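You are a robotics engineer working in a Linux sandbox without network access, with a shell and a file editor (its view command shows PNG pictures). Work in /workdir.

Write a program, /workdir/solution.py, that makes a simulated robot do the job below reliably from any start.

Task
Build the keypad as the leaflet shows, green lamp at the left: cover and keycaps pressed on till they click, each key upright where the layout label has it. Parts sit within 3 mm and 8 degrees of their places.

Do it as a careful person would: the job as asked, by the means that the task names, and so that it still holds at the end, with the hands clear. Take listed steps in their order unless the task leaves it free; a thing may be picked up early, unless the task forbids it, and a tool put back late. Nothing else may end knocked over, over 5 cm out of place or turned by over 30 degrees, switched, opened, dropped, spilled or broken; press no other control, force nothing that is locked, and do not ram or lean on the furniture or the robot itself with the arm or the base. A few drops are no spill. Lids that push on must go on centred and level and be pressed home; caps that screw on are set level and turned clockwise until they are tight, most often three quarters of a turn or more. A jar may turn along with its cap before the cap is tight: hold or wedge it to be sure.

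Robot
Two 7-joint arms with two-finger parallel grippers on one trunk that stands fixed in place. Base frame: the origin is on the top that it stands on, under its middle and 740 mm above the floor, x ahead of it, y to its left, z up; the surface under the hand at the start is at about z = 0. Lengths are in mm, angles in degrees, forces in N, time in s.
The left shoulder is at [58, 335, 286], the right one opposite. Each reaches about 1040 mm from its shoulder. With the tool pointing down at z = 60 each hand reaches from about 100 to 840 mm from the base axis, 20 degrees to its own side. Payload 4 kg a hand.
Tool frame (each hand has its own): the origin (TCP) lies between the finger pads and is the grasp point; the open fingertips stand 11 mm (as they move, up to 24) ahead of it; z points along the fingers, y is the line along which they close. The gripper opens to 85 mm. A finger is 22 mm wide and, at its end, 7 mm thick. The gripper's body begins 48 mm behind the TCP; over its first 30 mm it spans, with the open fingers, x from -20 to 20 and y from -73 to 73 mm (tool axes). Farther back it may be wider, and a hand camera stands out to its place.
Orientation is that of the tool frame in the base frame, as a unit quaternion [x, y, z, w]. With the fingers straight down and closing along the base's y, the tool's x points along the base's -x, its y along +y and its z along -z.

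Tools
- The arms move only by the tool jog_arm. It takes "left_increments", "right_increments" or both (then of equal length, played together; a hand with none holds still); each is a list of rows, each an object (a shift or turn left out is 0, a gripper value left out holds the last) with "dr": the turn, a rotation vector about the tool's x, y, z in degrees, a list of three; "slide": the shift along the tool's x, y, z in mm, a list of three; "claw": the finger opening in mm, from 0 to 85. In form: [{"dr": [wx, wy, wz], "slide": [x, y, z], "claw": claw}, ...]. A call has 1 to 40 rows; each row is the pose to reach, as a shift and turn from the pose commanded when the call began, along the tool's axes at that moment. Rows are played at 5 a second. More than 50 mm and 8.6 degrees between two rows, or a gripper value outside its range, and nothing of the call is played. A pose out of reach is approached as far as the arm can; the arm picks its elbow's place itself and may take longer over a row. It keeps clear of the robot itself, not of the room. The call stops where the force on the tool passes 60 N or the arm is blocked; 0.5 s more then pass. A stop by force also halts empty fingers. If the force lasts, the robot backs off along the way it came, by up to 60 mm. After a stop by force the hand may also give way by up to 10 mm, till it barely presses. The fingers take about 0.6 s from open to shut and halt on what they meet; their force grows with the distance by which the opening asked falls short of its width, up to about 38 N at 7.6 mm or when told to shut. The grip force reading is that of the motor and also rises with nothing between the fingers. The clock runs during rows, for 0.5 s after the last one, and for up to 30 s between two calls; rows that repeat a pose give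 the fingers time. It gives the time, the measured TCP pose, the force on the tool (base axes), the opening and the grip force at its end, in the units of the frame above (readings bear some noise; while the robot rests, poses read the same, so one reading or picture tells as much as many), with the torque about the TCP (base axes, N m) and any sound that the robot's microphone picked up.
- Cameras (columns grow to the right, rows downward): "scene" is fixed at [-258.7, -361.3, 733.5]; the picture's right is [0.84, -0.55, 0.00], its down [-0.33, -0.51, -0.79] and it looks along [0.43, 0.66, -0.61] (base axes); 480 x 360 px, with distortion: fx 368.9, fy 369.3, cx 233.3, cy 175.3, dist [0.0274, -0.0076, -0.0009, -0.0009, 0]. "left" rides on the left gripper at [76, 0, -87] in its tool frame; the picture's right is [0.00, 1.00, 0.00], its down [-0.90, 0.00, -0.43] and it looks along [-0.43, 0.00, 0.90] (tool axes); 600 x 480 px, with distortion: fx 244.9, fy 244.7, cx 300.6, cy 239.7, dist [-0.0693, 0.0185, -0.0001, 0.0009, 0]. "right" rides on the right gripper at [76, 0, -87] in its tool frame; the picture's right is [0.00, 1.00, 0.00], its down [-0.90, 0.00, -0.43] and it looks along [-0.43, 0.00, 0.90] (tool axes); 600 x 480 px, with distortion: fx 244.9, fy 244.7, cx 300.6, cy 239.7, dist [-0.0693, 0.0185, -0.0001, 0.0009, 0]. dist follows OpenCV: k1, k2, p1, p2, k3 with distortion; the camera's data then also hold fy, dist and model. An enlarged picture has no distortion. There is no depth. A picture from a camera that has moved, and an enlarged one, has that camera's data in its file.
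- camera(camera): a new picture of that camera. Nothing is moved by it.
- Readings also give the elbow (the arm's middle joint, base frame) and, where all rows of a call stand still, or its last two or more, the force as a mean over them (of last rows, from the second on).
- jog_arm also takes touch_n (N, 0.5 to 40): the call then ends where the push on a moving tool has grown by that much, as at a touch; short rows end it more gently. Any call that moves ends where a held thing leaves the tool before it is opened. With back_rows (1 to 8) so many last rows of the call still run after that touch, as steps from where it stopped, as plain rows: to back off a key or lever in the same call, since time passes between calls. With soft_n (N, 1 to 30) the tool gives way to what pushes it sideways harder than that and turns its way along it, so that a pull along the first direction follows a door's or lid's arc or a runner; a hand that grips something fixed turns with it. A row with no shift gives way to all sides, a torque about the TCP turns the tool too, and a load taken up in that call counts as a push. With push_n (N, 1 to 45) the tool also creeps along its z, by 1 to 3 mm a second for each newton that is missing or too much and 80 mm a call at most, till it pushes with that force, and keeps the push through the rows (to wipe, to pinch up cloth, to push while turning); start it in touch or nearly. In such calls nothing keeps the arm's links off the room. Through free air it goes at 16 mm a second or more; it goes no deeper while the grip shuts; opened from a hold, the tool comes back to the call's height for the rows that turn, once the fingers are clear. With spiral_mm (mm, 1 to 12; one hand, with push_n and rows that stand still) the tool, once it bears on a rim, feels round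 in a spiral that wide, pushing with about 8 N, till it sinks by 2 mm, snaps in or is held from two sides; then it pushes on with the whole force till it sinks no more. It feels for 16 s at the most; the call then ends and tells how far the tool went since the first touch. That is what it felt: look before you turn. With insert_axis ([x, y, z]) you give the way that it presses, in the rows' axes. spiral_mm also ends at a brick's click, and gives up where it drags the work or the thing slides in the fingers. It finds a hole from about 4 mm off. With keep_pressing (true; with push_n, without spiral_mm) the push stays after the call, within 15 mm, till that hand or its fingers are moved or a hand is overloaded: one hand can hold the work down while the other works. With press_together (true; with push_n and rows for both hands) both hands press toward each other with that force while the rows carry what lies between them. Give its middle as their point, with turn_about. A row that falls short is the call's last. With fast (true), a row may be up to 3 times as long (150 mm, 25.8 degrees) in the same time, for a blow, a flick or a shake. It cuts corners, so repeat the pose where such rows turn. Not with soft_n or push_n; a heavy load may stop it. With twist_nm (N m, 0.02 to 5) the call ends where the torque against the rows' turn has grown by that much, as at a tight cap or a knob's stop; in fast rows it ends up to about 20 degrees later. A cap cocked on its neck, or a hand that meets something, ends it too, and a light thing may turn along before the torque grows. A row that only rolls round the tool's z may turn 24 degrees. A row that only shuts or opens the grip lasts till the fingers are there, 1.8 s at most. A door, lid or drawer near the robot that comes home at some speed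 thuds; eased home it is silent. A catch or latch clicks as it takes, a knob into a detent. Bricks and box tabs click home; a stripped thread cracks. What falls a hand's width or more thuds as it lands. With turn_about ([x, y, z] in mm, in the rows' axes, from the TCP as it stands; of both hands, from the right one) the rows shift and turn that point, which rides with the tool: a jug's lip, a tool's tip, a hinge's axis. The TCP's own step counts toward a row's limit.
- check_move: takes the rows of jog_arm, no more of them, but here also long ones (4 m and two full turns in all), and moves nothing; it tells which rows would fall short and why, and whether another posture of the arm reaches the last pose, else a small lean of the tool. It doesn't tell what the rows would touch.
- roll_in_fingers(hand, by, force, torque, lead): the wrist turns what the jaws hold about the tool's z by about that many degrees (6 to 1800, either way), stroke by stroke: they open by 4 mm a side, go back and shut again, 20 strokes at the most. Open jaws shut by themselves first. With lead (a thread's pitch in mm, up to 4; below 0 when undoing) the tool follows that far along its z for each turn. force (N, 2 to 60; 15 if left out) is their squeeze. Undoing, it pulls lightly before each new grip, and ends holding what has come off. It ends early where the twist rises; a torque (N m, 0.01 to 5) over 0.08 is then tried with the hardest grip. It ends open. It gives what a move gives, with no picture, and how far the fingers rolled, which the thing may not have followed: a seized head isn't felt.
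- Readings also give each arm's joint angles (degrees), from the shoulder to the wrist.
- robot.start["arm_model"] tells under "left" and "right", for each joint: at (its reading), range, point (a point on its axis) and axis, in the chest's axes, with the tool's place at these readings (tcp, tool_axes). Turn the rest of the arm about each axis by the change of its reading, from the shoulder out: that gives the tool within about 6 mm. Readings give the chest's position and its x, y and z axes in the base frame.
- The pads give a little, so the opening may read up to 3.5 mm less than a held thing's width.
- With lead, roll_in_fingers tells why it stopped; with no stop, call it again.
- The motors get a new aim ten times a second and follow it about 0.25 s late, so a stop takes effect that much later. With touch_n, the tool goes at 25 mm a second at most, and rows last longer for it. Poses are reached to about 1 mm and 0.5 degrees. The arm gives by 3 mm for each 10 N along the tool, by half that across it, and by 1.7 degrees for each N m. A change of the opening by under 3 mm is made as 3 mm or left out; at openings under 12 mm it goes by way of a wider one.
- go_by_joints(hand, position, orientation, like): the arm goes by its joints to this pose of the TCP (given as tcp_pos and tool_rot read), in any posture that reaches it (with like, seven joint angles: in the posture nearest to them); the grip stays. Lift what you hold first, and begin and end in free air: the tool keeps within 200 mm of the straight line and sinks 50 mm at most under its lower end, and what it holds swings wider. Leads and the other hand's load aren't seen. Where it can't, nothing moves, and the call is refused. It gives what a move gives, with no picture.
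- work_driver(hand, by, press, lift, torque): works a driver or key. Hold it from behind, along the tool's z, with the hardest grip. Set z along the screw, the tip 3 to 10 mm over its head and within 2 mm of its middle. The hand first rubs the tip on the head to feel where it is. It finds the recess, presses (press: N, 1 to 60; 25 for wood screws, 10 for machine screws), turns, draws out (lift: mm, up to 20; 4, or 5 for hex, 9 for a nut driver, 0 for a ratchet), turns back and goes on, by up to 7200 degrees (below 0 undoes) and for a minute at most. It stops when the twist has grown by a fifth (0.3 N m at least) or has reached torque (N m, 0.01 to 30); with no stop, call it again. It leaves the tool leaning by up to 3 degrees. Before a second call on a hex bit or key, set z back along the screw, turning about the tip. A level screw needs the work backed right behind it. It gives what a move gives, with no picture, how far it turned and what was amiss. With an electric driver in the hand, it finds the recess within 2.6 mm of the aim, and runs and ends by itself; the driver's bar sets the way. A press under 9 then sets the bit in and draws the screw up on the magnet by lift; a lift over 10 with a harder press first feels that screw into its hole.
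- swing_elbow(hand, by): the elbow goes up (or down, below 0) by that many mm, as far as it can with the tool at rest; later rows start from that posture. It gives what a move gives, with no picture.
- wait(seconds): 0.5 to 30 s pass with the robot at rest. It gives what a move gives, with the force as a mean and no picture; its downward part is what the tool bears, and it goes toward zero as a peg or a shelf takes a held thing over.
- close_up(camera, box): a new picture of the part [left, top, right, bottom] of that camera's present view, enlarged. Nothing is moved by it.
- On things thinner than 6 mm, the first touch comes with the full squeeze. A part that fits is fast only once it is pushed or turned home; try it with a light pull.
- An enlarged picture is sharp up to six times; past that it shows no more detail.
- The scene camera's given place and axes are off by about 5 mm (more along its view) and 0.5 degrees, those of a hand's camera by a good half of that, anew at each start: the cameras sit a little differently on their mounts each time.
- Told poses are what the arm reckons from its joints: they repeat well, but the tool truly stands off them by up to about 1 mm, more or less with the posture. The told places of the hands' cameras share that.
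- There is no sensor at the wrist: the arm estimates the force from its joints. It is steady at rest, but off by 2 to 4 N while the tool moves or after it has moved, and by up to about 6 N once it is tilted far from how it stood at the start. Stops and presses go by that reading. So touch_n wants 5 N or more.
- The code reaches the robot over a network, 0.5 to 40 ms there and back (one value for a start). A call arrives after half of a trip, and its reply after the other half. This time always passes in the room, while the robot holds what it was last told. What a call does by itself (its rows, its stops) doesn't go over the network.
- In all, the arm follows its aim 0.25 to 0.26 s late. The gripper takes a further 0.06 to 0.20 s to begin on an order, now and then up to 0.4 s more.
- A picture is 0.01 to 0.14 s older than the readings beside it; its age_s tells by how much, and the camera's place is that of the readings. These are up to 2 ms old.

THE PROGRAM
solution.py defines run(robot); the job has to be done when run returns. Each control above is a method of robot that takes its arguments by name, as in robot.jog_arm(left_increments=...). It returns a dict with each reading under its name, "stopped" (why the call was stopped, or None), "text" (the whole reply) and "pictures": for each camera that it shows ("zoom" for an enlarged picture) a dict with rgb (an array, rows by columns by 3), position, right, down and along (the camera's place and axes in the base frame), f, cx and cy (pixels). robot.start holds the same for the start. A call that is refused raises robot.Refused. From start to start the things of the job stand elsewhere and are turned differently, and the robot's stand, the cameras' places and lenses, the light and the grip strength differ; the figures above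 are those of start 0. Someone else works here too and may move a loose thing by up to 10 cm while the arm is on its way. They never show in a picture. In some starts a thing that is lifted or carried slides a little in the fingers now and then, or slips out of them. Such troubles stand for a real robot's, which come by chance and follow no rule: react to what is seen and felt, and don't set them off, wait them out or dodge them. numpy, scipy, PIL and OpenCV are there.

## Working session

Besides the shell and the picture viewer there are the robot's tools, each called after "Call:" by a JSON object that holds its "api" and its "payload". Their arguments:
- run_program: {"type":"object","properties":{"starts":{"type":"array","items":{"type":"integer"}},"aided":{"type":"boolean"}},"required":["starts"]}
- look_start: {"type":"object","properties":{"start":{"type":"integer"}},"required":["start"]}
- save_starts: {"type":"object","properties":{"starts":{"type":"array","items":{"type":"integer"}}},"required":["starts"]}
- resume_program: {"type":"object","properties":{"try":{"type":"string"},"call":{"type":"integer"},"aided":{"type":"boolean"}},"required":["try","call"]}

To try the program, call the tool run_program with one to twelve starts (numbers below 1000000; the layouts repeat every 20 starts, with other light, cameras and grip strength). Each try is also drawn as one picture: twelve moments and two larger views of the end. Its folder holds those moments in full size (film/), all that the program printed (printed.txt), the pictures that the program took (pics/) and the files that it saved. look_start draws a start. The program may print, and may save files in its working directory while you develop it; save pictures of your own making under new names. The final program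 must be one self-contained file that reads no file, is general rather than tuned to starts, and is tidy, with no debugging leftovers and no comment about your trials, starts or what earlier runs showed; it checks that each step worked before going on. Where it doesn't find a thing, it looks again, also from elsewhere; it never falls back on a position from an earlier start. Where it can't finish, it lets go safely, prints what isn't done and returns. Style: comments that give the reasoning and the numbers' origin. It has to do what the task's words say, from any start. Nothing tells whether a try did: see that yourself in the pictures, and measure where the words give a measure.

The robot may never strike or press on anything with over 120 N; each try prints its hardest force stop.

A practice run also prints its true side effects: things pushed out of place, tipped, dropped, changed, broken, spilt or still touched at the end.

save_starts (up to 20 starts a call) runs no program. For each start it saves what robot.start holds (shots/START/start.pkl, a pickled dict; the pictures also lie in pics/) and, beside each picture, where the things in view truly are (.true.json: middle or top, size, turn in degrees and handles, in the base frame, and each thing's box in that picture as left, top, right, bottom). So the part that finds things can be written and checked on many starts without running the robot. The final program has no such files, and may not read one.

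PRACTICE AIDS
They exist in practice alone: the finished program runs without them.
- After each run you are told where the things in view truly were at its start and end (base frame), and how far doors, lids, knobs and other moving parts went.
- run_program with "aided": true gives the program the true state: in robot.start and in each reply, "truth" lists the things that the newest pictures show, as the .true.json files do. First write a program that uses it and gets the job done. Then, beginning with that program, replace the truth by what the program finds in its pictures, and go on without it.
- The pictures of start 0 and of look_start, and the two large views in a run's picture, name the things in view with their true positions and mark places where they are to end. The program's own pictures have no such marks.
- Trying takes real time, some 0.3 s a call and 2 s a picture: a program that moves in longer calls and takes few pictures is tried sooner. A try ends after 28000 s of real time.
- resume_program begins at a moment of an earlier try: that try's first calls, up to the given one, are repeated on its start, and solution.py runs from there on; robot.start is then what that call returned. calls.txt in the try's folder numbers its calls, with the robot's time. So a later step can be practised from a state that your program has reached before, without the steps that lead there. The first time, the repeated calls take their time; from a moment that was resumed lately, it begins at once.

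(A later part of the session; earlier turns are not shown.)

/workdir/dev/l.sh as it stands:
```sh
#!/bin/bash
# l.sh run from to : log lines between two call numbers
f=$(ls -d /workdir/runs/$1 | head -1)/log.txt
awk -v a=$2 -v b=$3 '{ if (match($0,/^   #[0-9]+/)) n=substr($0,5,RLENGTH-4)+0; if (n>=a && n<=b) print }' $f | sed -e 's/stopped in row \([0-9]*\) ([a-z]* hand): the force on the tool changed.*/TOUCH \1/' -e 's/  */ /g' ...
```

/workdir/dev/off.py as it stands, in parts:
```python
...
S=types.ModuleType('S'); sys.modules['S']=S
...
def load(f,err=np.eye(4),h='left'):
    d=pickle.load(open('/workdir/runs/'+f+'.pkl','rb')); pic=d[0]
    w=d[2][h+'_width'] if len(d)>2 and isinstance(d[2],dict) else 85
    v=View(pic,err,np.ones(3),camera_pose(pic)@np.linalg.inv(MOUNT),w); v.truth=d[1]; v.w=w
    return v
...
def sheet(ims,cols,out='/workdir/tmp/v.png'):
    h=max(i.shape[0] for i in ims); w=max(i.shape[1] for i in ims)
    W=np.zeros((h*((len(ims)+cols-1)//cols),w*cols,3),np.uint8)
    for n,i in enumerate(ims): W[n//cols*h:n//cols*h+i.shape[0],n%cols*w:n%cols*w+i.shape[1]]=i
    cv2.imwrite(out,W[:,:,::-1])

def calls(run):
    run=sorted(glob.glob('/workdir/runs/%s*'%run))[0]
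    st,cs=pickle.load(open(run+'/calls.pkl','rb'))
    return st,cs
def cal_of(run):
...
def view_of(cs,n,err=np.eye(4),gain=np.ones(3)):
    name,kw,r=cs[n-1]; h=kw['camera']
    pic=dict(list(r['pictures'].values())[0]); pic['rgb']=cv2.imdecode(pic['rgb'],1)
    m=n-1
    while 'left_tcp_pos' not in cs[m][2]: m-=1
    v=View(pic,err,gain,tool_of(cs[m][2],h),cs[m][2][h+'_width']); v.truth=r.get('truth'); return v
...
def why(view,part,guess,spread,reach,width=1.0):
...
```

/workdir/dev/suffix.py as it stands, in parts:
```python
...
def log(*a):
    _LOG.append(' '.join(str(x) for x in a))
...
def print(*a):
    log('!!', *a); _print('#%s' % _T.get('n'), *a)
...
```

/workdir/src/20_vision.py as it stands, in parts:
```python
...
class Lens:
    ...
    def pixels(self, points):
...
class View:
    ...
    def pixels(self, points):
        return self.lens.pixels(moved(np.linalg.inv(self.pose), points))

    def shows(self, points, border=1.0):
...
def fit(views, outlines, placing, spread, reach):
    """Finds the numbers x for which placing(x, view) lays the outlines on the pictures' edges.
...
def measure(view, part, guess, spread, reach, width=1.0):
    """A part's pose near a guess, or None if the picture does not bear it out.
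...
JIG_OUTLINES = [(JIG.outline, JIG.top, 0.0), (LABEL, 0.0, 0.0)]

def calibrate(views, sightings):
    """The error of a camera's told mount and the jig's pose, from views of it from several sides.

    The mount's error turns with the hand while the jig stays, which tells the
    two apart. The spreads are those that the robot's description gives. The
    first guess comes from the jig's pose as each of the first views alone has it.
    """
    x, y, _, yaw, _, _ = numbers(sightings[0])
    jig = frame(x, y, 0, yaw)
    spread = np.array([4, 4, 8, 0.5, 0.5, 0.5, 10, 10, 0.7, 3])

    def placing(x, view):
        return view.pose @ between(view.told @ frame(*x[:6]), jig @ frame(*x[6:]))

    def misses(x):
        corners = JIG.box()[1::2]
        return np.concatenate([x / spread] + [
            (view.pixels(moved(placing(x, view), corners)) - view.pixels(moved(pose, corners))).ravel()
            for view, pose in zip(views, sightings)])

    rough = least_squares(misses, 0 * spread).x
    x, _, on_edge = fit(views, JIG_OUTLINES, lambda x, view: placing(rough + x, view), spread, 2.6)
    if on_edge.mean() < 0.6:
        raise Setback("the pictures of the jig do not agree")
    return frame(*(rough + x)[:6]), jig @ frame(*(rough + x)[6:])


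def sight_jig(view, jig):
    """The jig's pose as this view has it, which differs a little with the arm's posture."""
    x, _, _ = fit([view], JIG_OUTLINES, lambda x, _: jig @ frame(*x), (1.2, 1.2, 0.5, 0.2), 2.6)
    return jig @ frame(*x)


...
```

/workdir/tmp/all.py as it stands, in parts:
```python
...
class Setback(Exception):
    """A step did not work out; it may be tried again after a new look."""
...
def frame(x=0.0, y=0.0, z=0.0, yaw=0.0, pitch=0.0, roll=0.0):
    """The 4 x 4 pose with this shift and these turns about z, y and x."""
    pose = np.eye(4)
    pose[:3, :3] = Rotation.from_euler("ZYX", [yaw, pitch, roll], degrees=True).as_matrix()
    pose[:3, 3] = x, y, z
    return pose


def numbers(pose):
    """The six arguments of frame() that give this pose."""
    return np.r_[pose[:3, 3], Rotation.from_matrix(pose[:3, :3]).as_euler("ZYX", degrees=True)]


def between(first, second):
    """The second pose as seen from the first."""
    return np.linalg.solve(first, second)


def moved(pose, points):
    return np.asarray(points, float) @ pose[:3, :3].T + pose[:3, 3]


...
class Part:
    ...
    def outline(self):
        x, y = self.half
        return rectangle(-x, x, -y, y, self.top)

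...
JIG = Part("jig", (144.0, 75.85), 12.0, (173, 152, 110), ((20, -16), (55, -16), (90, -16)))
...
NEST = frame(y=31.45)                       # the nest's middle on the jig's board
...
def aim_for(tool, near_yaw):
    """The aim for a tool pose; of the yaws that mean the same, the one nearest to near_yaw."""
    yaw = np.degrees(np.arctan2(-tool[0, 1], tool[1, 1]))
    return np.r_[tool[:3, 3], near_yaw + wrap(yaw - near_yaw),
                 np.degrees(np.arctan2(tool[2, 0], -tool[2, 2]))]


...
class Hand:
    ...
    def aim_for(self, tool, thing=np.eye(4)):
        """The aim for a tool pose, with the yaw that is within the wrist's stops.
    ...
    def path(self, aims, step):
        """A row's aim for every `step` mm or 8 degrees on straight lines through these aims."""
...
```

```bash
cd /workdir; dev/l.sh '038_start16' 26 64 230 | grep -v -e close_up -e sight -e swing | head -50; dev/l.sh '038_start15' 30 37 230 | grep -e measure -e close_up;  dev/l.sh '038_start18' 84 103 230 | grep -v -e sight -e swing
```

```text
 #28 t=46.9 l 8 [ 285.4 -353.1 89.6 -104.88 -15.93] F [1.9, -0.8, -0.5] w 85.0 0.2 j [76, 60, 23, 54, -35, 60, -126] 
 calibrate [ 0.34 -0.66 -2.54 -0.04 -0.05 -0.1 ] [ 324.6 -212.61 -0.27 -90. 0. 0. ]
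 #31 t=50.6 l 9 [ 215.8 -232.6 104.1 -150.31 -2.64] F [1.5, -0.9, -0.3] w 85.0 0.0 j [78, 47, 9, 73, -10, 60, -96] 
== laying the back plate
 measure back plate 8 [109.62 70.25 -2.7 83.91 0.26 -0.44] ('vs guess', array([ 0.59, 2.61, -2.7 , -0.09, 0.26, -0.44])) [([111.0, 77.0, 7.0], 84.0, 0, [0.0, 15.0])]
 measure back plate 8 [436.68 84.83 -16.73 89.15 -0.4 3.41] ('vs guess', array([ 0.44, -3.53, -16.73, -0.85, -0.4 , 3.41])) [([111.0, 77.0, 7.0], 84.0, 0, [0.0, 15.0])]
 #33 t=53.8 l 11 [ 374.4 84.7 91.2 -179.66 9.98] F [2.5, -0.4, -0.6] w 85.0 0.1 j [49, 27, 8, 121, 8, 25, -49] 
 measure back plate 8 [431.55 92.13 -0.48 89.01 0.15 0.07] ('vs guess', array([-8.7 , 0.13, 16.25, -0.99, 0.15, 0.07])) [([111.0, 77.0, 7.0], 84.0, 0, [0.0, 15.0])]
 #35 t=56.5 l 8 [ 403.6 111.2 90.4 -135.3 -5.51] F [1.7, -0.9, 0.0] w 63.3 0.1 j [34, 32, 9, 110, -15, 41, -60] 
 #36 t=58.7 l 8 [432.2 137.3 47.8 -91.2 -19.87] F [1.6, 0.0, 0.3] w 63.3 0.1 j [14, 37, 1, 118, -46, 28, -60] 
 measure back plate 5 None [([111.0, 77.0, 7.0], 84.0, 0, [0.0, 15.0])]
!! laying the back plate: the back plate is no longer where it was; trying again
 #38 t=60.1 l 4 [432.3 137.9 90.5 -91.34 -19.95] F [0.4, -0.5, -0.8] w 63.3 0.1 j [17, 31, 5, 117, -41, 35, -66] 
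 #39 t=62.2 l 8 [ 401.6 114.1 99.4 -135.39 -5.13] F [0.5, 1.0, 1.2] w 85.0 0.1 j [34, 30, 8, 111, -13, 42, -62] 
 #40 t=64.3 l 8 [ 369.5 92.3 107.9 -180.1 9.98] F [0.1, -0.2, 0.6] w 85.0 0.1 j [47, 24, 6, 122, 9, 28, -50] 
 measure back plate 8 [432.21 90.71 -2.39 -91.01 -0.09 -0.05] ('vs guess', array([ 1.39, 0.69, -1.91, -0.02, 0.06, 0.02])) [([111.0, 77.0, 7.0], 84.0, 0, [0.0, 15.0])]
 #42 t=66.6 l 8 [ 401.6 114.1 99.1 -135.59 -1.13] F [1.8, -0.2, 0.5] w 63.3 0.0 j [39, 30, 11, 112, -10, 40, -66] 
 #43 t=68.7 l 8 [433.2 134.9 45.3 -91.23 -11.85] F [0.5, -1.3, -0.1] w 63.3 0.1 j [26, 36, 9, 116, -36, 30, -76] 
 measure back plate 5 None [([111.0, 77.0, 7.0], 84.0, 0, [0.0, 15.0])]
!! laying the back plate: the back plate is no longer where it was; trying again
 #45 t=70.1 l 4 [433.1 134.1 89.7 -91.23 -11.85] F [0.6, -0.8, 0.1] w 63.3 0.0 j [29, 31, 13, 114, -32, 36, -81] 
 #46 t=72.5 l 8 [ 402.1 113. 98.7 -135.33 -1.02] F [0.9, -0.5, -0.3] w 85.0 0.1 j [39, 30, 11, 112, -10, 40, -67] 
 #47 t=74.6 l 8 [ 369.9 90.4 106.2 -180.11 10.21] F [0.3, -1.0, 0.6] w 85.0 0.0 j [48, 24, 7, 122, 9, 27, -50] 
 measure back plate 8 [432.01 90.89 -1.87 -91.01 -0.1 -0. ] ('vs guess', array([-0.18, -0.21, 0.52, -0. , -0.01, 0.05])) [([111.0, 77.0, 7.0], 84.0, 0, [0.0, 15.0])]
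 #49 t=77.2 l 8 [ 401.2 68.5 97.6 -225.54 -1.08] F [1.1, 0.2, 0.5] w 63.3 0.1 j [28, 34, -14, 105, 11, 44, -2] 
 #50 t=79.4 l 8 [ 431.1 47.4 46. -271.23 -11.93] F [1.5, -1.0, 0.7] w 63.3 0.1 j [31, 47, -19, 93, 28, 54, 26] 
 measure back plate 5 None [([111.0, 77.0, 7.0], 84.0, 0, [0.0, 15.0])]
!! laying the back plate: the back plate is no longer where it was; trying again
 #53 t=81.9 l 4 [ 431.2 47.6 89.9 -271.15 -11.78] F [0.0, -1.5, -0.1] w 63.3 0.1 j [36, 42, -12, 92, 20, 58, 34] 
 #54 t=85.0 l 13 [ 372.6 106.9 106.9 -194.91 9.88] F [1.4, -0.7, -2.0] w 85.0 0.1 j [44, 22, 7, 124, 2, 24, -24] 
 measure back plate 8 [431.77 90.68 -2.01 -91.01 -0.09 -0.05] ('vs guess', array([ 0.22, -0.23, -0.14, 0. , 0.01, -0.05])) [([111.0, 77.0, 7.0], 84.0, 0, [0.0, 15.0])]
 #56 t=88.5 l 14 [ 430.7 48.3 44.4 -270.81 -4.37] F [-1.5, 0.3, -0.5] w 63.3 0.0 j [31, 43, -14, 98, 19, 44, 36] 
 measure back plate 5 None [([111.0, 77.0, 7.0], 84.0, 0, [0.0, 15.0])]
!! laying the back plate: the back plate is no longer where it was; trying again
 #58 t=90.1 l 5 [ 431. 48.2 90.6 -270.74 -4.3 ] F [0.9, 0.5, -0.7] w 63.3 0.0 j [29, 39, -16, 97, 17, 50, 37] 
 #59 t=93.2 l 13 [ 372.9 106.6 106.4 -195.15 10.11] F [0.6, 0.1, 0.1] w 85.0 0.0 j [44, 22, 7, 124, 2, 24, -24] 
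 measure back plate 8 [431.98 90.79 -1.75 -91. -0.1 -0.06] ('vs guess', array([-0.11, 0.2 , 0.26, 0.01, -0.01, -0. ])) [([111.0, 77.0, 7.0], 84.0, 0, [0.0, 15.0])]
 #61 t=95.7 l 9 [ 403.1 121.9 98. -143.08 -8.85] F [0.9, -1.8, 0.4] w 63.3 0.0 j [34, 32, 13, 109, -20, 47, -45] 
 #62 t=98.0 l 9 [432.5 137.8 46.8 -91.18 -27.99] F [-0.1, -1.6, -1.3] w 63.3 0.1 j [12, 39, 7, 120, -64, 36, -38] 
 measure back plate 5 None [([111.0, 77.0, 7.0], 84.0, 0, [0.0, 15.0])]
!! laying the back plate: the back plate is no longer where it was; trying again
 #64 t=99.4 l 4 [432.8 137.9 90.6 -91.06 -28.33] F [0.5, -2.0, -1.8] w 63.3 0.0 j [14, 33, 10, 119, -57, 41, -47] 
 measure back plate 8 [ 83.03 544.13 0.05 19.94 0.04 0.27] ('vs guess', array([-1.81, 2.52, 0.05, -1.06, 0.04, 0.27])) [([89.0, 547.0, 7.0], 20.0, 0, [0.0, 15.0])]
 #34 close_up [97, 0, 501, 323]
 measure back plate 8 [ 82.94 545.08 0.26 19.82 -0.5 -0.37] ('vs guess', array([ 0.24, 0.93, 0.21, -0.11, -0.54, -0.65])) [([89.0, 547.0, 7.0], 20.0, 0, [0.0, 15.0])]
 #37 close_up [98, 43, 502, 366]
 measure back plate 5 None [([77.0, 492.0, 7.0], 20.0, 0, [0.0, 15.0])]
 #84 t=114.0 l 8 [321.2 434.6 66.5 -90.27 -27.15] F [-1.9, 2.0, 1.5] w 63.3 0.1 j [-39, 35, 6, 123, -31, 47, -19] 
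 #85 close_up [106, 39, 483, 341]
 measure back plate 5 [320.33 383.5 16.92 89.45 -0.48 3.97] ('vs guess', array([-5.08, -1.69, 0.57, 0. , 0.6 , 0.09])) [([323.0, 394.0, 24.0], 89.0, 6, [12.0, 37.0])]
 #86 t=116.7 l 11 [322.3 429.8 42.2 -90.83 -27.3 ] F [-1.7, 2.2, 3.5] w 63.3 0.0 j [-40, 38, 4, 124, -34, 43, -16] 
 #87 t=118.0 l 2 [322.3 429.8 42.4 -90.73 -27.24] F [-2.1, 2.5, 4.1] w 56.4 38.2 j [-40, 38, 4, 124, -34, 43, -16] 
 #88 t=119.5 l 5 [322.9 429.8 54. -90.73 -27.24] F [-0.1, 3.2, 2.0] w 56.4 38.7 j [-39, 36, 5, 124, -33, 45, -17] 
 #89 t=122.8 l 14 [ 322.6 384.4 90.1 -184.2 -27.79] F [0.0, 0.0, 1.8] w 56.4 39.1 j [-11, 35, -7, 113, 9, 60, 2] 
 #90 t=126.0 l 13 [ 320.7 341.9 55.8 -269.86 -28.23] F [1.5, 0.1, -0.3] w 56.4 38.8 j [15, 35, -16, 135, 56, 42, 8] 
 #91 close_up [0, 0, 600, 480]
 measure back plate 6 None [([320.0, 379.0, 38.0], -89.0, 7, [27.0, 49.0])]
!! laying the back plate: the back plate is not seen in the fingers; trying again
 #92 t=129.3 l 14 [ 322.9 388.5 89.4 -176.22 -27.79] F [0.0, 1.3, 0.8] w 56.4 39.0 j [-13, 36, -5, 112, 6, 60, 1] 
 #93 t=132.4 l 13 [321.4 429.4 54.7 -91.04 -27.41] F [-2.1, 0.5, 1.9] w 56.4 38.3 j [-38, 36, 6, 124, -32, 45, -18] 
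 #94 t=136.7 l 19 [321. 429.7 43. -91.14 -27.5 ] F [-2.5, 4.0, 1.2] w 56.4 39.4 j [-39, 38, 5, 124, -33, 44, -16] 
 #95 t=137.8 l 2 [321.6 429.5 43.1 -90.55 -27.48] F [-1.4, 2.0, 1.5] w 64.5 0.1 j [-39, 38, 5, 124, -34, 44, -16] 
 #96 t=139.3 l 5 [321.6 430. 89.9 -90.53 -27.4 ] F [-0.8, 2.6, 2.4] w 64.5 0.1 j [-37, 31, 7, 122, -30, 51, -21] 
 #97 t=141.4 l 8 [ 298.7 408.8 96.8 -135.9 -15.19] F [-2.6, 2.8, 1.8] w 85.2 0.1 j [-23, 24, 3, 127, -9, 44, -12] 
 #98 t=143.6 l 8 [ 275.4 388.9 102.3 -179.66 -3.09] F [-0.9, 0.0, 0.5] w 85.2 0.0 j [-19, 14, -6, 140, 4, 29, 9] 
 #99 close_up [60, 0, 538, 382]
 measure back plate 8 [317.92 387.83 16.38 89.67 -1.24 4.71] ('vs guess', array([-0.79, 0.71, -0.21, 0.28, -0.14, 0.83])) [([322.0, 393.0, 24.0], 90.0, 6, [12.0, 37.0])]
 #100 t=145.7 l 8 [ 296.9 364.5 96.1 -224.88 -16.25] F [1.1, -0.1, 1.1] w 63.3 0.1 j [-5, 23, -12, 131, 22, 42, 19] 
 #101 t=147.8 l 8 [ 319. 340.3 64.2 -270.41 -29.23] F [1.7, -0.9, 0.9] w 63.3 0.1 j [18, 34, -14, 135, 53, 42, 11] 
 #102 close_up [116, 36, 500, 343]
 measure back plate 5 None [([322.0, 393.0, 24.0], 90.0, 6, [12.0, 37.0])]
!! laying the back plate: the back plate is no longer where it was; trying again
 #103 t=149.0 l 3 [ 320. 340.8 90.5 -270.35 -29.17] F [0.6, -0.5, -0.3] w 63.3 0.1 j [16, 29, -16, 134, 48, 46, 17] 
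```

```bash
cd /workdir; dev/l.sh '038_start18' 24 83 200 | grep -e measure -e close_up -e TOUCH -e camera -e calib | cut -c1-200; dev/l.sh '038_start18' 160 310 200 | grep -e measure -e '==' -e '!!' | cut -c1-200 | head -40
```

```text
 #24 close_up [127, 8, 466, 280]
 calibrate [-0.43 0.29 -3.04 -0.25 0.06 0. ] [321.54 389.03 -0.03 -89.89 0. 0. ]
 #28 close_up [131, 16, 484, 298]
 measure back plate 8 [ 68.04 630.28 -1.84 64.1 0.48 -0.05] ('vs guess', array([ 2.91, 3.78, -1.84, 1.1 , 0.48, -0.05])) [([70.0, 626.0, 7.0], -116.0, 0, [0.0, 15.0])]
 #30 close_up [118, 11, 495, 313]
 measure back plate 8 [ 69.78 633.47 -1.37 -116.01 0.2 -0.18] ('vs guess', array([-3.62, 0.17, 0.5 , -0.11, 0.69, -0.23])) [([70.0, 626.0, 7.0], -116.0, 0, [0.0, 15.0])]
 #33 close_up [101, 50, 492, 363]
 measure back plate 5 [ 69.8 628.32 -0.02 -116.07 -0.36 -0.26] ('vs guess', array([ 4.61, 2.27, 1.38, -0.06, -0.57, -0.07])) [([70.0, 626.0, 7.0], -116.0, 0, [0.0, 15.0])]
 #38 close_up [41, 0, 571, 424]
 measure back plate 6 [319.21 387.96 30.81 -89.77 0.05 -0.45] ('vs guess', array([ 0.01, -1.95, -0.28, -0.04, 0.08, -0.57])) [([321.0, 386.0, 38.0], -90.0, 1, [29.0, 47.0])]
 #40 close_up [30, 0, 559, 423]
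 measure back plate 6 [322.87 389.99 32.16 -89.52 0.88 -0.82] ('vs guess', array([-1.73, -0.65, 2.24, 0.41, 0.82, -0.39])) [([325.0, 386.0, 37.0], -90.0, 1, [29.0, 46.0])]
 #41 close_up [33, 0, 558, 420]
 measure back plate 6 [322.8 390. 32.54 -89.57 0.85 -0.52] ('vs guess', array([-0.01, -0.08, 0.38, -0.04, -0.03, 0.3 ])) [([325.0, 386.0, 37.0], -90.0, 1, [29.0, 46.0])]
 #43 close_up [9, 0, 569, 447]
 measure back plate 6 [324.58 386.62 19.31 -90.3 -0.76 -1.35] ('vs guess', array([ 1.38, 0.99, -2.26, -0.34, -0.78, -0.4 ])) [([326.0, 384.0, 27.0], -90.0, 1, [18.0, 35.0])]
 #45 close_up [32, 0, 560, 422]
 measure back plate 6 [323.91 386.45 20.99 -89.85 0.15 -1.73] ('vs guess', array([ 0.6 , 0.02, -0.37, -0.08, 0.08, -0.62])) [([325.0, 384.0, 28.0], -90.0, 1, [20.0, 37.0])]
 #50 t=66.7 l 16 [325.6 432.4 40.7 -89.88 -19.79] F [-2.6, 2.6, 1.6] w 56.1 37.5 j [-35, 35, 5, 128, -33, 35, -21] TOUCH 12
 #55 close_up [58, 0, 543, 388]
 measure back plate 8 [321.51 386.48 12.64 -89.82 1.31 -0.23] ('vs guess', array([ 0.52, -2.14, 0.64, 0.13, 1.31, -0.23])) [([325.0, 385.0, 22.0], -90.0, 1, [12.0, 33.0])]
 #58 close_up [109, 54, 497, 364]
 measure back plate 5 [323.91 387.43 14.57 90.15 -0.9 0.33] ('vs guess', array([ 0.99, -2.39, 1.91, -0.03, 0.42, 0.11])) [([325.0, 385.0, 22.0], -90.0, 1, [12.0, 33.0])]
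 #64 close_up [42, 0, 559, 413]
 measure back plate 6 [322.66 387.04 31.7 -89.89 -0.05 0.24] ('vs guess', array([1.3 , 1.6 , 1.09, 0. , 0.08, 0.38])) [([321.0, 391.0, 38.0], 90.0, 0, [30.0, 46.0])]
 #66 close_up [29, 0, 570, 432]
 measure back plate 6 [323.1 390.61 31.63 -89.9 -0.4 0.21] ('vs guess', array([ 0.56, -1.21, 0.87, -0.18, -0.44, 0.02])) [([322.0, 395.0, 37.0], 90.0, 0, [29.0, 45.0])]
 #68 close_up [18, 0, 576, 446]
 measure back plate 6 [324.31 391.5 19.28 -89.68 0.52 0.49] ('vs guess', array([-0.76, 1.36, -1.21, 0.32, 0.59, 0.13])) [([323.0, 395.0, 26.0], 90.0, 0, [19.0, 34.0])]
 #73 t=97.4 l 17 [ 321.7 345.9 41.8 -270.16 -20.2 ] F [-0.3, 1.2, 0.3] w 56.1 38.6 j [11, 33, -10, 138, 57, 30, 15] TOUCH 9
 #78 close_up [62, 0, 545, 386]
 #80 camera 
 measure back plate 8 [319.76 389.07 21.03 89.49 -0.86 3.06] ('vs guess', array([ 0.1 , -3.67, 7.03, -0.51, -0.86, 3.06])) [([323.0, 394.0, 24.0], 89.0, 6, [12.0, 37.0])]
 #82 close_up [60, 0, 537, 381]
 measure back plate 8 [318.65 388.61 16.56 89.4 -1.08 3.88] ('vs guess', array([-0.54, 0.86, -4.52, -0.08, -0.22, 0.81])) [([323.0, 394.0, 24.0], 89.0, 6, [12.0, 37.0])]
 measure back plate 6 [322.76 388.1 29.71 -89.42 0.69 -0.3 ] ('vs guess', array([-0.02, -0.15, -1.01, 0.2 , 0.48, -0.14])) [([325.0, 386.0, 38.0], -89.0, 1, [29.0, 48.0])]
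 measure back plate 6 [322.78 388.1 29.62 -89.42 0.71 -0.45] ('vs guess', array([ 0.01, 0.02, -0.09, -0.01, 0.02, -0.15])) [([325.0, 386.0, 38.0], -89.0, 1, [29.0, 48.0])]
 measure back plate 6 [324.1 385.77 20.16 -90.04 -0.11 -0.63] ('vs guess', array([-0.26, 0.39, 0.16, 0.03, 0.23, -0.11])) [([326.0, 383.0, 29.0], -90.0, 1, [21.0, 37.0])]
 measure back plate 8 [322.09 389.6 11.68 -89.97 0.18 1.49] ('vs guess', array([-4.91, -1.59, 0.5 , -0.01, 0.18, 1.49])) [([326.0, 382.0, 19.0], -90.0, 0, [12.0, 27.0])]
== laying the circuit sheet
 measure circuit sheet 8 [427.64 679.95 28.4 89.07 0.14 0.01] ('vs guess', array([-0.02, -0.54, 0.4 , -0.93, 0.14, 0.01])) [([432.0, 680.0, 28.0], -91.0, 0, [28.0, 29.0])]
 measure circuit sheet 8 [428.99 681.81 26.67 -90.9 0.04 -0.18] ('vs guess', array([-1.88, 1.32, -1.73, 0.03, 0.18, -0.17])) [([432.0, 680.0, 28.0], -91.0, 0, [28.0, 29.0])]
 measure circuit sheet 5 [434.14 683.22 28.08 -90.92 0.42 -0.05] ('vs guess', array([-1.49, 5.12, 1.43, -0.02, 0.38, 0.13])) [([432.0, 680.0, 28.0], -91.0, 0, [28.0, 29.0])]
 measure circuit sheet 8 [323.58 389.41 40.17 -88.94 0.03 -0.05] ('vs guess', array([-0.11, 0.83, 0.41, 0.89, -0.09, 0. ])) [([322.0, 387.0, 40.0], -89.0, 0, [39.0, 42.0])]
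 measure circuit sheet 8 [323.43 392.64 29.11 -89.87 -0.04 -0. ] ('vs guess', array([-0. , 0.13, -0.03, -0.02, 0.11, 0.05])) [([322.0, 390.0, 29.0], -90.0, 0, [28.0, 30.0])]
 measure circuit sheet 8 [321.1 390.05 22.57 -89.37 1.54 0.11] ('vs guess', array([ 1.57, -2.63, 3.01, 0.49, 1.54, 0.11])) [([324.0, 388.0, 24.0], -89.0, 2, [20.0, 28.0])]
 measure circuit sheet 8 [322.71 389.42 19.25 -89.98 0.19 0.21] ('vs guess', array([ 0.74, 1.59, -3.31, -0.61, -1.35, 0.12])) [([326.0, 388.0, 20.0], -90.0, 0, [20.0, 21.0])]
== laying the dome sheet
 measure dome sheet 8 [345.99 683.88 29.06 91. -0.04 0.26] ('vs guess', array([ 0.91, 0.1 , 1.06, 1. , -0.04, 0.26])) [([350.0, 684.0, 31.0], -89.0, 0, [28.0, 34.0])]
 measure dome sheet 8 [347.13 685.99 26.73 -88.89 0.02 -0.28] ('vs guess', array([-2.08, 1.18, -2.32, 0.11, -0.03, -0.02])) [([350.0, 684.0, 31.0], -89.0, 0, [28.0, 34.0])]
 measure dome sheet 5 None [([350.0, 684.0, 31.0], -89.0, 0, [28.0, 34.0])]
!! laying the dome sheet: the dome sheet is no longer where it was; trying again
 measure dome sheet 8 [347.13 686.11 26.82 -88.9 0.01 -0.21] ('vs guess', array([-0.12, 0.01, 0.09, -0.01, -0.01, 0.07])) [([350.0, 684.0, 31.0], -89.0, 0, [28.0, 34.0])]
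 measure dome sheet 5 [352.1 687.6 28.24 -88.91 0.44 -0.11] ('vs guess', array([-1.39, 4.99, 1.44, -0.01, 0.43, 0.11])) [([350.0, 684.0, 31.0], -89.0, 0, [28.0, 34.0])]
 measure dome sheet 8 [321.91 389.95 40.53 -88.97 -0.02 -0.29] ('vs guess', array([-0.36, 0.96, 0.37, 0.92, -0.05, -0.14])) [([320.0, 387.0, 43.0], -89.0, 1, [39.0, 47.0])]
 measure dome sheet 8 [324.62 390.64 28.66 -89.42 0.05 0.13] ('vs guess', array([ 0.3 , -0.39, 0.21, 0.36, 0.06, 0.06])) [([323.0, 388.0, 31.0], -90.0, 0, [27.0, 34.0])]
 measure dome sheet 8 [319.83 390.29 23.41 -89.96 0.18 6.88] ('vs guess', array([ 1.24, -4.16, 2.89, -0.04, 0.18, 6.88])) [([323.0, 389.0, 27.0], -90.0, 9, [20.0, 34.0])]
 measure dome sheet 8 [319.94 390.59 23.55 -89.84 -0.08 8.65] ('vs guess', array([-0.3 , 0.13, 0.13, 0.15, -0.25, 1.77])) [([323.0, 389.0, 27.0], -90.0, 9, [20.0, 34.0])]
 measure dome sheet 8 [319.97 390.71 23.59 -89.86 -0.04 8.87] ('vs guess', array([-0.12, 0.03, 0.03, -0.02, 0.04, 0.22])) [([323.0, 389.0, 27.0], -90.0, 9, [20.0, 34.0])]
 measure dome sheet 8 [320.31 390.44 23.47 -89.87 -0.03 8.8 ] ('vs guess', array([ 0.27, 0.32, -0.17, -0.01, 0.01, -0.07])) [([323.0, 389.0, 27.0], -90.0, 9, [20.0, 34.0])]
 measure dome sheet 8 [320.35 390.44 23.55 -89.84 -0.09 8.78] ('vs guess', array([-0. , 0.05, 0.08, 0.04, -0.05, -0.02])) [([323.0, 389.0, 27.0], -90.0, 9, [20.0, 34.0])]
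 measure dome sheet 8 [320.42 390.47 23.71 -89.83 -0.27 8.74] ('vs guess', array([-0.03, 0.1 , 0.14, 0.03, -0.18, -0.03])) [([323.0, 389.0, 27.0], -90.0, 9, [20.0, 34.0])]
 measure dome sheet 8 [320.4 390.14 23.55 -89.87 -0.05 8.69] ('vs guess', array([ 0.33, -0.05, -0.15, -0.07, 0.21, -0.05])) [([323.0, 388.0, 27.0], -90.0, 9, [20.0, 34.0])]
 measure dome sheet 8 [320.15 390.14 23.5 -89.91 0.08 8.38] ('vs guess', array([-0. , -0.25, -0.02, -0.06, 0.12, -0.31])) [([323.0, 389.0, 27.0], -90.0, 9, [20.0, 34.0])]
!! Stopped: laying the dome sheet did not work in 10 tries. Not done: laying the dome sheet, and all that follows it.
```

```bash
cd /workdir; dev/l.sh '038_start18' 6 28 200 | cut -c1-170; for r in runs/03[78]*; do echo -n "$(basename $r) "; grep '^  calibrate' $r/log.txt | tr -s ' ' | tr '\n' ' '; echo; done; cat tmp/e1.py
```

```text
 #6 t=9.1 r 10 [ 198.9 -730.3 300.7 -180. -0.23] F [-0.1, 1.4, 0.3] w 85.2 0.0 j [-36, 20, 49, 89, -15, 78, 87] 
 #7 t=10.3 r swing_elbow [ 199.4 -730.3 301.4 -180. -0.23] F [0.1, 1.1, 0.4] w 85.2 0.0 j [-42, 18, 40, 89, -12, 77, 83] right hand out of reach, approached as far as the
 #8 t=13.4 l 13 [379.3 483.6 290.3 -86.31 -8.29] F [0.9, 2.2, 0.4] w 85.2 0.1 j [-33, 10, 0, 99, -8, 75, -59] 
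 #9 t=16.3 l 12 [ 352.3 350.3 298.7 -164.91 -16.12] F [-1.0, 1.9, 2.3] w 85.2 0.0 j [-20, 12, -17, 98, 0, 87, -12] 
 #10 camera 
 measure jig 8 [288.2 386.4 -2.38 89.84 0.12 -0.42] ('vs guess', array([ 0.4 , -0.2 , -2.38, -0.16, 0.12, -0.42])) 
== calibrating on the jig
 #11 t=18.5 l 7 [ 289.1 386. 148.8 -180.34 -16.21] F [-1.8, 0.7, 1.7] w 85.2 0.1 j [-26, 18, -19, 123, 9, 56, 1] 
 #12 close_up [60, 0, 540, 384]
 measure jig 10 [288.5 388.46 -2.6 -90.13 -0.1 -0.07] ('vs guess', array([-2.06, 0.29, -0.22, 0.03, 0.02, -0.49])) 
 #13 t=19.9 l 4 [ 291.5 388.8 150.7 -179.66 -16.1 ] F [-2.3, -0.2, 2.4] w 85.2 0.0 j [-26, 18, -19, 123, 9, 57, 1] 
 #14 close_up [63, 0, 539, 380]
 measure jig 10 [288.21 388.12 -2.65 -90.13 -0.06 -0.07] ('vs guess', array([ 0.34, -0.29, -2.65, -0. , -0.06, -0.07])) 
 #15 t=21.2 l 4 [ 290.3 388. 150.8 -180.23 -16.1 ] F [-1.9, -0.6, 2.3] w 85.2 0.1 j [-26, 18, -19, 123, 9, 56, 1] 
 #16 close_up [62, 0, 538, 381]
 measure jig 10 [288.24 388.63 -2.72 -90.13 -0.11 -0.05] ('vs guess', array([-0.52, 0.03, -2.72, -0. , -0.11, -0.05])) 
 #17 t=23.6 l 9 [ 292.6 430.6 120.5 -127.59 -16.15] F [-0.3, 0.8, 2.1] w 85.2 0.0 j [-35, 22, -6, 124, -5, 49, -19] 
 #18 t=25.9 l 9 [296. 471.9 90.2 -74.91 -15.99] F [-1.7, 0.0, 1.6] w 85.2 0.1 j [-45, 24, 2, 130, -24, 37, -37] 
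 #19 close_up [137, 10, 473, 279]
 #20 t=28.6 l 11 [ 295.9 416.1 90.3 -145.1 -15.67] F [-2.0, 0.8, 0.2] w 85.2 0.1 j [-31, 26, -9, 126, 1, 44, -13] 
 #21 t=31.3 l 11 [ 296. 354.2 90.1 -222.74 -15.87] F [2.2, -0.9, 1.6] w 85.2 0.0 j [-12, 26, -24, 131, 28, 43, 9] 
 #22 t=33.9 l 10 [ 296.3 305.2 89.5 -284.91 -16.29] F [-0.3, 0.6, -0.3] w 85.2 0.1 j [-1, 23, -35, 141, 52, 37, 26] 
 #23 t=35.2 l swing_elbow [ 296.2 305.3 89.6 -284.92 -16.22] F [0.4, 1.0, -0.3] w 85.2 0.1 j [1, 23, -32, 141, 51, 36, 28] left hand out of reach, approached as far as th
 #24 close_up [127, 8, 466, 280]
 calibrate [-0.43 0.29 -3.04 -0.25 0.06 0. ] [321.54 389.03 -0.03 -89.89 0. 0. ]
 #25 t=36.6 l swing_elbow [ 296.1 305.8 89.9 -284.91 -16.29] F [0.3, 1.6, 0.8] w 85.2 0.2 j [12, 20, -18, 141, 45, 32, 35] left hand out of reach, approached as far as th
 #26 t=38.7 l 8 [ 262.6 349.6 101.1 -239.85 -15.86] F [-0.5, 0.2, 0.0] w 85.2 0.2 j [2, 18, -12, 139, 25, 38, 24] 
 #27 t=40.8 l 8 [ 229.9 393.7 111.5 -195.31 -15.65] F [-1.4, -0.4, -0.1] w 85.2 0.0 j [-11, 16, -2, 138, 10, 41, 16] 
 #28 close_up [131, 16, 484, 298]
== laying the back plate
 measure back plate 8 [ 68.04 630.28 -1.84 64.1 0.48 -0.05] ('vs guess', array([ 2.91, 3.78, -1.84, 1.1 , 0.48, -0.05])) [([70.0, 626.0, 7.0], -116.0, 0, [0.0, 15.0])]
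037_start14  calibrate [ 0.42 -0.09 1.25 0.08 0.11 -0.28] [274.5 237.84 0.01 -89.84 0. 0. ] 
038_start13  calibrate [-1. -0.02 2.17 -0.05 0.29 0.23] [324.88 87.95 -0.47 -89.89 0. 0. ]  calibrate [ 1.88 0.61 -2.56 -0.18 -0.41 0.14] [325.39 87.21 -1.83 -89.98 0. 0. ] 
038_start15  calibrate [ 0.53 -0.05 1.92 0.09 0.05 -0.02] [325.07 287.46 0.02 -89.95 0. 0. ] 
038_start16  calibrate [ 0.34 -0.66 -2.54 -0.04 -0.05 -0.1 ] [ 324.6 -212.61 -0.27 -90. 0. 0. ] 
038_start17  calibrate [ 0.87 -1.62 2.03 0.04 -0.24 -0.38] [326.88 388.3 0.04 -90.25 0. 0. ] 
038_start18  calibrate [-0.43 0.29 -3.04 -0.25 0.06 0. ] [321.54 389.03 -0.03 -89.89 0. 0. ] 
038_start19 
038_start22  calibrate [-0.55 1.49 1.2 -0.07 -0.04 -0.08] [325.17 187.37 0.12 -90. 0. 0. ] 
038_start25  calibrate [ 0.53 1.39 6. -0.44 -0.18 0.44] [324.86 -13.11 -0.84 -90.03 0. 0. ]  calibrate [ 0.8 2.34 -6.57 -0.18 -0.38 0.19] [325.15 -13.17 -0.43 -90.17 0. 0. ] 
038_start27  calibrate [-0.1 -0.08 0.91 0.38 0.33 0.21] [274.42 -63.11 -0.73 -90.04 0. 0. ]  calibrate [-0.82 -0.45 -0.09 0.07 0.09 0.1 ] [275.82 -61.48 -1.97 -89.85 0. 0. ] 
038_start28  calibrate [ 0.09 -0.14 -2.12 -0.19 0.16 -0.03] [275.06 537.22 -0.22 -89.94 0. 0. ] 
038_start29  calibrate [ 3.11 -3.46 -2.64 -0.22 0.01 -0.12] [275.23 537.56 -0.51 -89.91 0. 0. ] 
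038_start31  calibrate [ 1.97 -1.04 4.99 0.37 -0.59 -0.25] [327.28 335.4 0.04 -90.65 0. 0. ] 
import sys,re; sys.path.insert(0,'/workdir/dev')
from off import *
import S
def nums(s): return np.array([float(x) for x in s.split()])
_ls=S.least_squares
def ls(f,x0,**k):
    r=_ls(f,x0,**k); print('   rough',r.x,'cost %.1f'%r.cost,r.nfev,r.status); return r
S.least_squares=ls
_fit=S.fit
def ft(views,*a):
    r=_fit(views,*a)
    if len(views)>1: print('   fine ',r[0],'on edge %.2f'%r[2].mean())
    return r
S.fit=ft
for d in sorted(glob.glob('/workdir/runs/%s*'%sys.argv[1])):
    L=open(d+'/log.txt').read().split('\n'); cs=pickle.load(open(d+'/calls.pkl','rb'))[1]
    for i,l in enumerate(L):
        if l.startswith('  calibrate'):
            ns=[int(x.split()[0][1:]) for x in L[:i] if 'close_up' in x][-3:]
            j=frame(*nums(re.findall(r'\[([^\]]*)\]',l)[1]))@np.linalg.inv(NEST)
            views=[view_of(cs,n) for n in ns]
            sg=[next(search(v,JIG,0,j[:3,3],30)) for v in views]
            print(d[-11:],cs[ns[0]-1][1]['camera'],ns)
            e,j=S.calibrate(views,sg); print('   ->   ',numbers(e),numbers(j@NEST)[:4])
            for v in views:
                v.pose=v.told@e; print('         view',numbers(between(j,confirm(v,JIG,j))),numbers(between(j,sight_jig(v,j)))[:4])
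```

```bash
cd /workdir; python3 - <<'E'
p='src/20_vision.py'; s=open(p).read()
old=s[s.index("def calibrate(views, sightings):"):s.index("def sight_jig")]
new='''def calibrate(views, sightings):
    """The error of a camera's told mount and the jig's pose, from views of it from several sides.

    The mount's error turns with the hand while the jig stays, which tells the
    two apart. The spreads are those that the robot's description gives. The
    first guess comes from the `sightings`: the jig's pose as each view alone has it.
    """
    x, y, _, yaw, _, _ = numbers(sightings[0])
    jig = frame(x, y, 0, yaw)
    spread = np.array([4, 4, 8, 0.5, 0.5, 0.5, 10, 10, 0.7, 3])
    rim = JIG.outline[::4, :3]
    in_sight = [rim[view.shows(moved(pose, rim))] for view, pose in zip(views, sightings)]

    def placing(x, view):
        return view.pose @ between(view.told @ frame(*x[:6]), jig @ frame(*x[6:]))

    def misses(x):
        return np.concatenate([x / spread] + [
            (view.pixels(moved(placing(x, view), points)) - view.pixels(moved(pose, points))).ravel() / 3
            for view, pose, points in zip(views, sightings, in_sight)])

    rough = least_squares(misses, 0 * spread, loss="soft_l1").x
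    x, _, on_edge = fit(views, JIG_OUTLINES, lambda x, view: placing(rough + x, view), spread, 2.6)
    if on_edge.mean() < 0.6:
        raise Setback("the pictures of the jig do not agree")
    return frame(*(rough + x)[:6]), jig @ frame(*(rough + x)[6:])


'''
open(p,'w').write(s.replace(old,new))
E
cat > tmp/e1.py <<'E'
import sys,re; sys.path.insert(0,'/workdir/dev')
from off import *
import S
def nums(s): return np.array([float(x) for x in s.split()])
_fit=S.fit
def ft(views,*a):
    r=_fit(views,*a)
    if len(views)>1: print('   fine ',r[0],'on edge %.2f'%r[2].mean())
    return r
S.fit=ft
for d in sorted(sum((glob.glob('/workdir/runs/%s*'%a) for a in sys.argv[1:]),[])):
    L=open(d+'/log.txt').read().split('\n'); cs=pickle.load(open(d+'/calls.pkl','rb'))[1]
    for i,l in enumerate(L):
        if l.startswith('  calibrate'):
            ns=[int(x.split()[0][1:]) for x in L[:i] if 'close_up' in x][-5:]
            j=frame(*nums(re.findall(r'\[([^\]]*)\]',l)[1]))@np.linalg.inv(NEST)
            views=[view_of(cs,n) for n in ns]
            g=measure(views[0],JIG,j,(10,10,6,3,1,1),10)
            g=frame(*g[:2,3],0,numbers(g)[3])
            sg=[measure(v,JIG,g,(10,10,6,3,1,1),10) for v in views]
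            print(d[-11:],cs[ns[0]-1][1]['camera'],[(round(aim_for(v.tool,-180)[3]),s is not None) for v,s in zip(views,sg)])
            vs,ss=zip(*[(v,s) for v,s in zip(views,sg) if s is not None])
            e,j=S.calibrate(vs,ss); print('   ->   ',numbers(e),numbers(j@NEST)[:4])
E
python3 tmp/e1.py 038_start1[3578] 038_start31 038_start2[57]
```

```text
038_start13 left [(-180, True), (-360, True), (-360, True), (-255, True), (-105, True)]
   fine  [-0.19  0.24  0.22  0.01  0.04  0.1  -0.04  0.14 -0.01  0.01] on edge 0.92
   ->    [-1.02 -0.02  2.15 -0.05  0.29  0.22] [324.88  87.95  -0.46 -89.89]
038_start13 right [(-180, True), (0, True), (-90, True), (-255, True), (-270, True)]
   fine  [ 0.38 -0.02 -0.01 -0.06 -0.05  0.05 -0.21 -0.06  0.07  0.06] on edge 0.91
   ->    [ 1.93  0.45 -1.6  -0.21 -0.41  0.18] [325.37  87.39  -2.76 -89.95]
038_start15 left [(-180, True), (-180, True), (-180, True), (-75, False), (-285, True)]
   fine  [-0.38 -0.18  0.23  0.   -0.02  0.03 -0.55  0.09  0.02  0.06] on edge 0.82
   ->    [ 0.61 -0.21  1.99  0.04  0.06 -0.07] [324.98 287.45   0.03 -89.9 ]
038_start17 left [(-180, True), (-180, True), (-180, True), (-75, False), (-285, True)]
   fine  [ 0.68 -0.66  0.08 -0.08 -0.11 -0.15  0.05 -0.11  0.01  0.  ] on edge 0.78
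   ->    [ 2.67 -0.15  3.29 -0.14 -0.12 -0.36] [324.99 386.4    0.02 -90.02]
038_start18 left [(-180, True), (-180, True), (-180, True), (-75, True), (-285, True)]
   fine  [-0.14 -1.6  -0.23 -0.24  0.09 -0.32 -0.19 -0.08  0.03  0.18] on edge 0.88
   ->    [ 1.44 -1.85 -5.53 -0.17  0.    0.16] [325.34 387.23   0.   -90.  ]
038_start25 left [(-180, True), (0, True), (-270, True), (-90, False), (-105, True)]
   fine  [ 0.29  0.14  0.81 -0.1  -0.02  0.11 -0.01  0.08 -0.56  0.08] on edge 0.95
   ->    [ 0.1   1.34  6.2  -0.27 -0.16  0.44] [324.88 -13.18  -1.04 -90.18]
038_start25 right [(-180, True), (-360, True), (0, True), (-105, True), (-255, True)]
   fine  [ 1.03 -1.72 -0.12 -0.16 -0.18 -0.31  0.2   0.54  0.34  0.15] on edge 0.86
   ->    [ 0.79  2.38 -6.5  -0.18 -0.38  0.21] [325.16 -13.18  -0.49 -90.16]
038_start27 left [(-180, True), (-360, True), (-270, True), (-90, True), (-105, True)]
   fine  [-0.12  0.05  0.36 -0.04  0.05  0.09  0.08 -0.08 -0.01  0.02] on edge 0.93
   ->    [-0.18 -0.15  1.16  0.42  0.33  0.22] [274.42 -63.15  -0.99 -90.07]
038_start27 right [(-180, True), (-360, True), (0, True), (-105, True), (-240, True)]
   fine  [ 0.21 -0.8  -0.39  0.11 -0.05 -0.17 -0.32  0.01  0.19 -0.1 ] on edge 0.92
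   ->    [-0.89 -0.92  0.24  0.07  0.11  0.02] [275.82 -61.48  -2.4  -89.84]
038_start31 left [(-180, True), (-180, True), (-180, True), (-75, False), (-285, False)]
   fine  [ 0.22 -0.3   0.66 -0.06 -0.09 -0.22 -0.29 -0.96  0.    0.  ] on edge 0.80
   ->    [ 0.34 -1.71  4.87 -0.21 -0.26 -0.38] [327.4  337.02   0.05 -89.95]
```

```bash
cd /workdir; cat > tmp/e5.py <<'E'
import sys,re; sys.path.insert(0,'/workdir/dev')
from off import *
ims=[]
for run,ks in (('038_start15',[3]),('038_start17',[3]),('038_start31',[3,4]),('038_start25',[3]),('038_start18',[3])):
    d='/workdir/runs/'+run; L=open(d+'/log.txt').read().split('\n'); cs=pickle.load(open(d+'/calls.pkl','rb'))[1]
    i=[i for i,l in enumerate(L) if l.startswith('  calibrate')][0]
    ns=[int(x.split()[0][1:]) for x in L[:i] if 'close_up' in x][-5:]
    views=[view_of(cs,n) for n in ns]; j=cal_of(run)[0][1]
    g=measure(views[0],JIG,j,(10,10,6,3,1,1),10); g=frame(*g[:2,3],0,numbers(g)[3])
    for k in ks: ims.append(cv2.resize(why(views[k],JIG,g,(10,10,6,3,1,1),10),(480,384)))
sheet(ims,3)
E
python3 tmp/e5.py
```

```text
[ 0.53 -0.66 -1.9  -0.03 -0.01 -0.02  0.  ] [(22, 18), (16, 16), (0, 0), (14, 4)] [151.58 135.03  96.5 ] like 0.94 marks -0.00
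[ 0.04 -3.08 -1.84 -0.01  0.18 -0.07  0.  ] [(22, 18), (17, 17), (0, 0), (14, 2)] [168.07 155.45 114.47] like 0.92 marks -0.00
[ 5.41 -5.    0.7   0.01  0.05 -0.01  0.  ] [(21, 18), (16, 16), (0, 0), (14, 5)] [177.67 154.77 113.  ] like 0.99 marks -0.00
[ 2.17 -0.72 -8.74  0.05  0.12 -0.18  0.  ] [(23, 2), (18, 18), (14, 14), (0, 0)] [189.88 163.26 120.77] like 0.95 marks -0.00
[ 6.59  0.57  0.65  0.1  -0.29 -0.    0.  ] [(22, 19), (19, 19), (0, 0), (14, 4)] [178.24 159.25 116.02] like 0.99 marks 0.82
[ 5.99  6.94 -4.35  0.65  0.43 -0.07  0.  ] [(21, 9), (16, 16), (0, 0), (14, 7)] [159.72 136.88  95.34] like 0.91 marks -0.00
```

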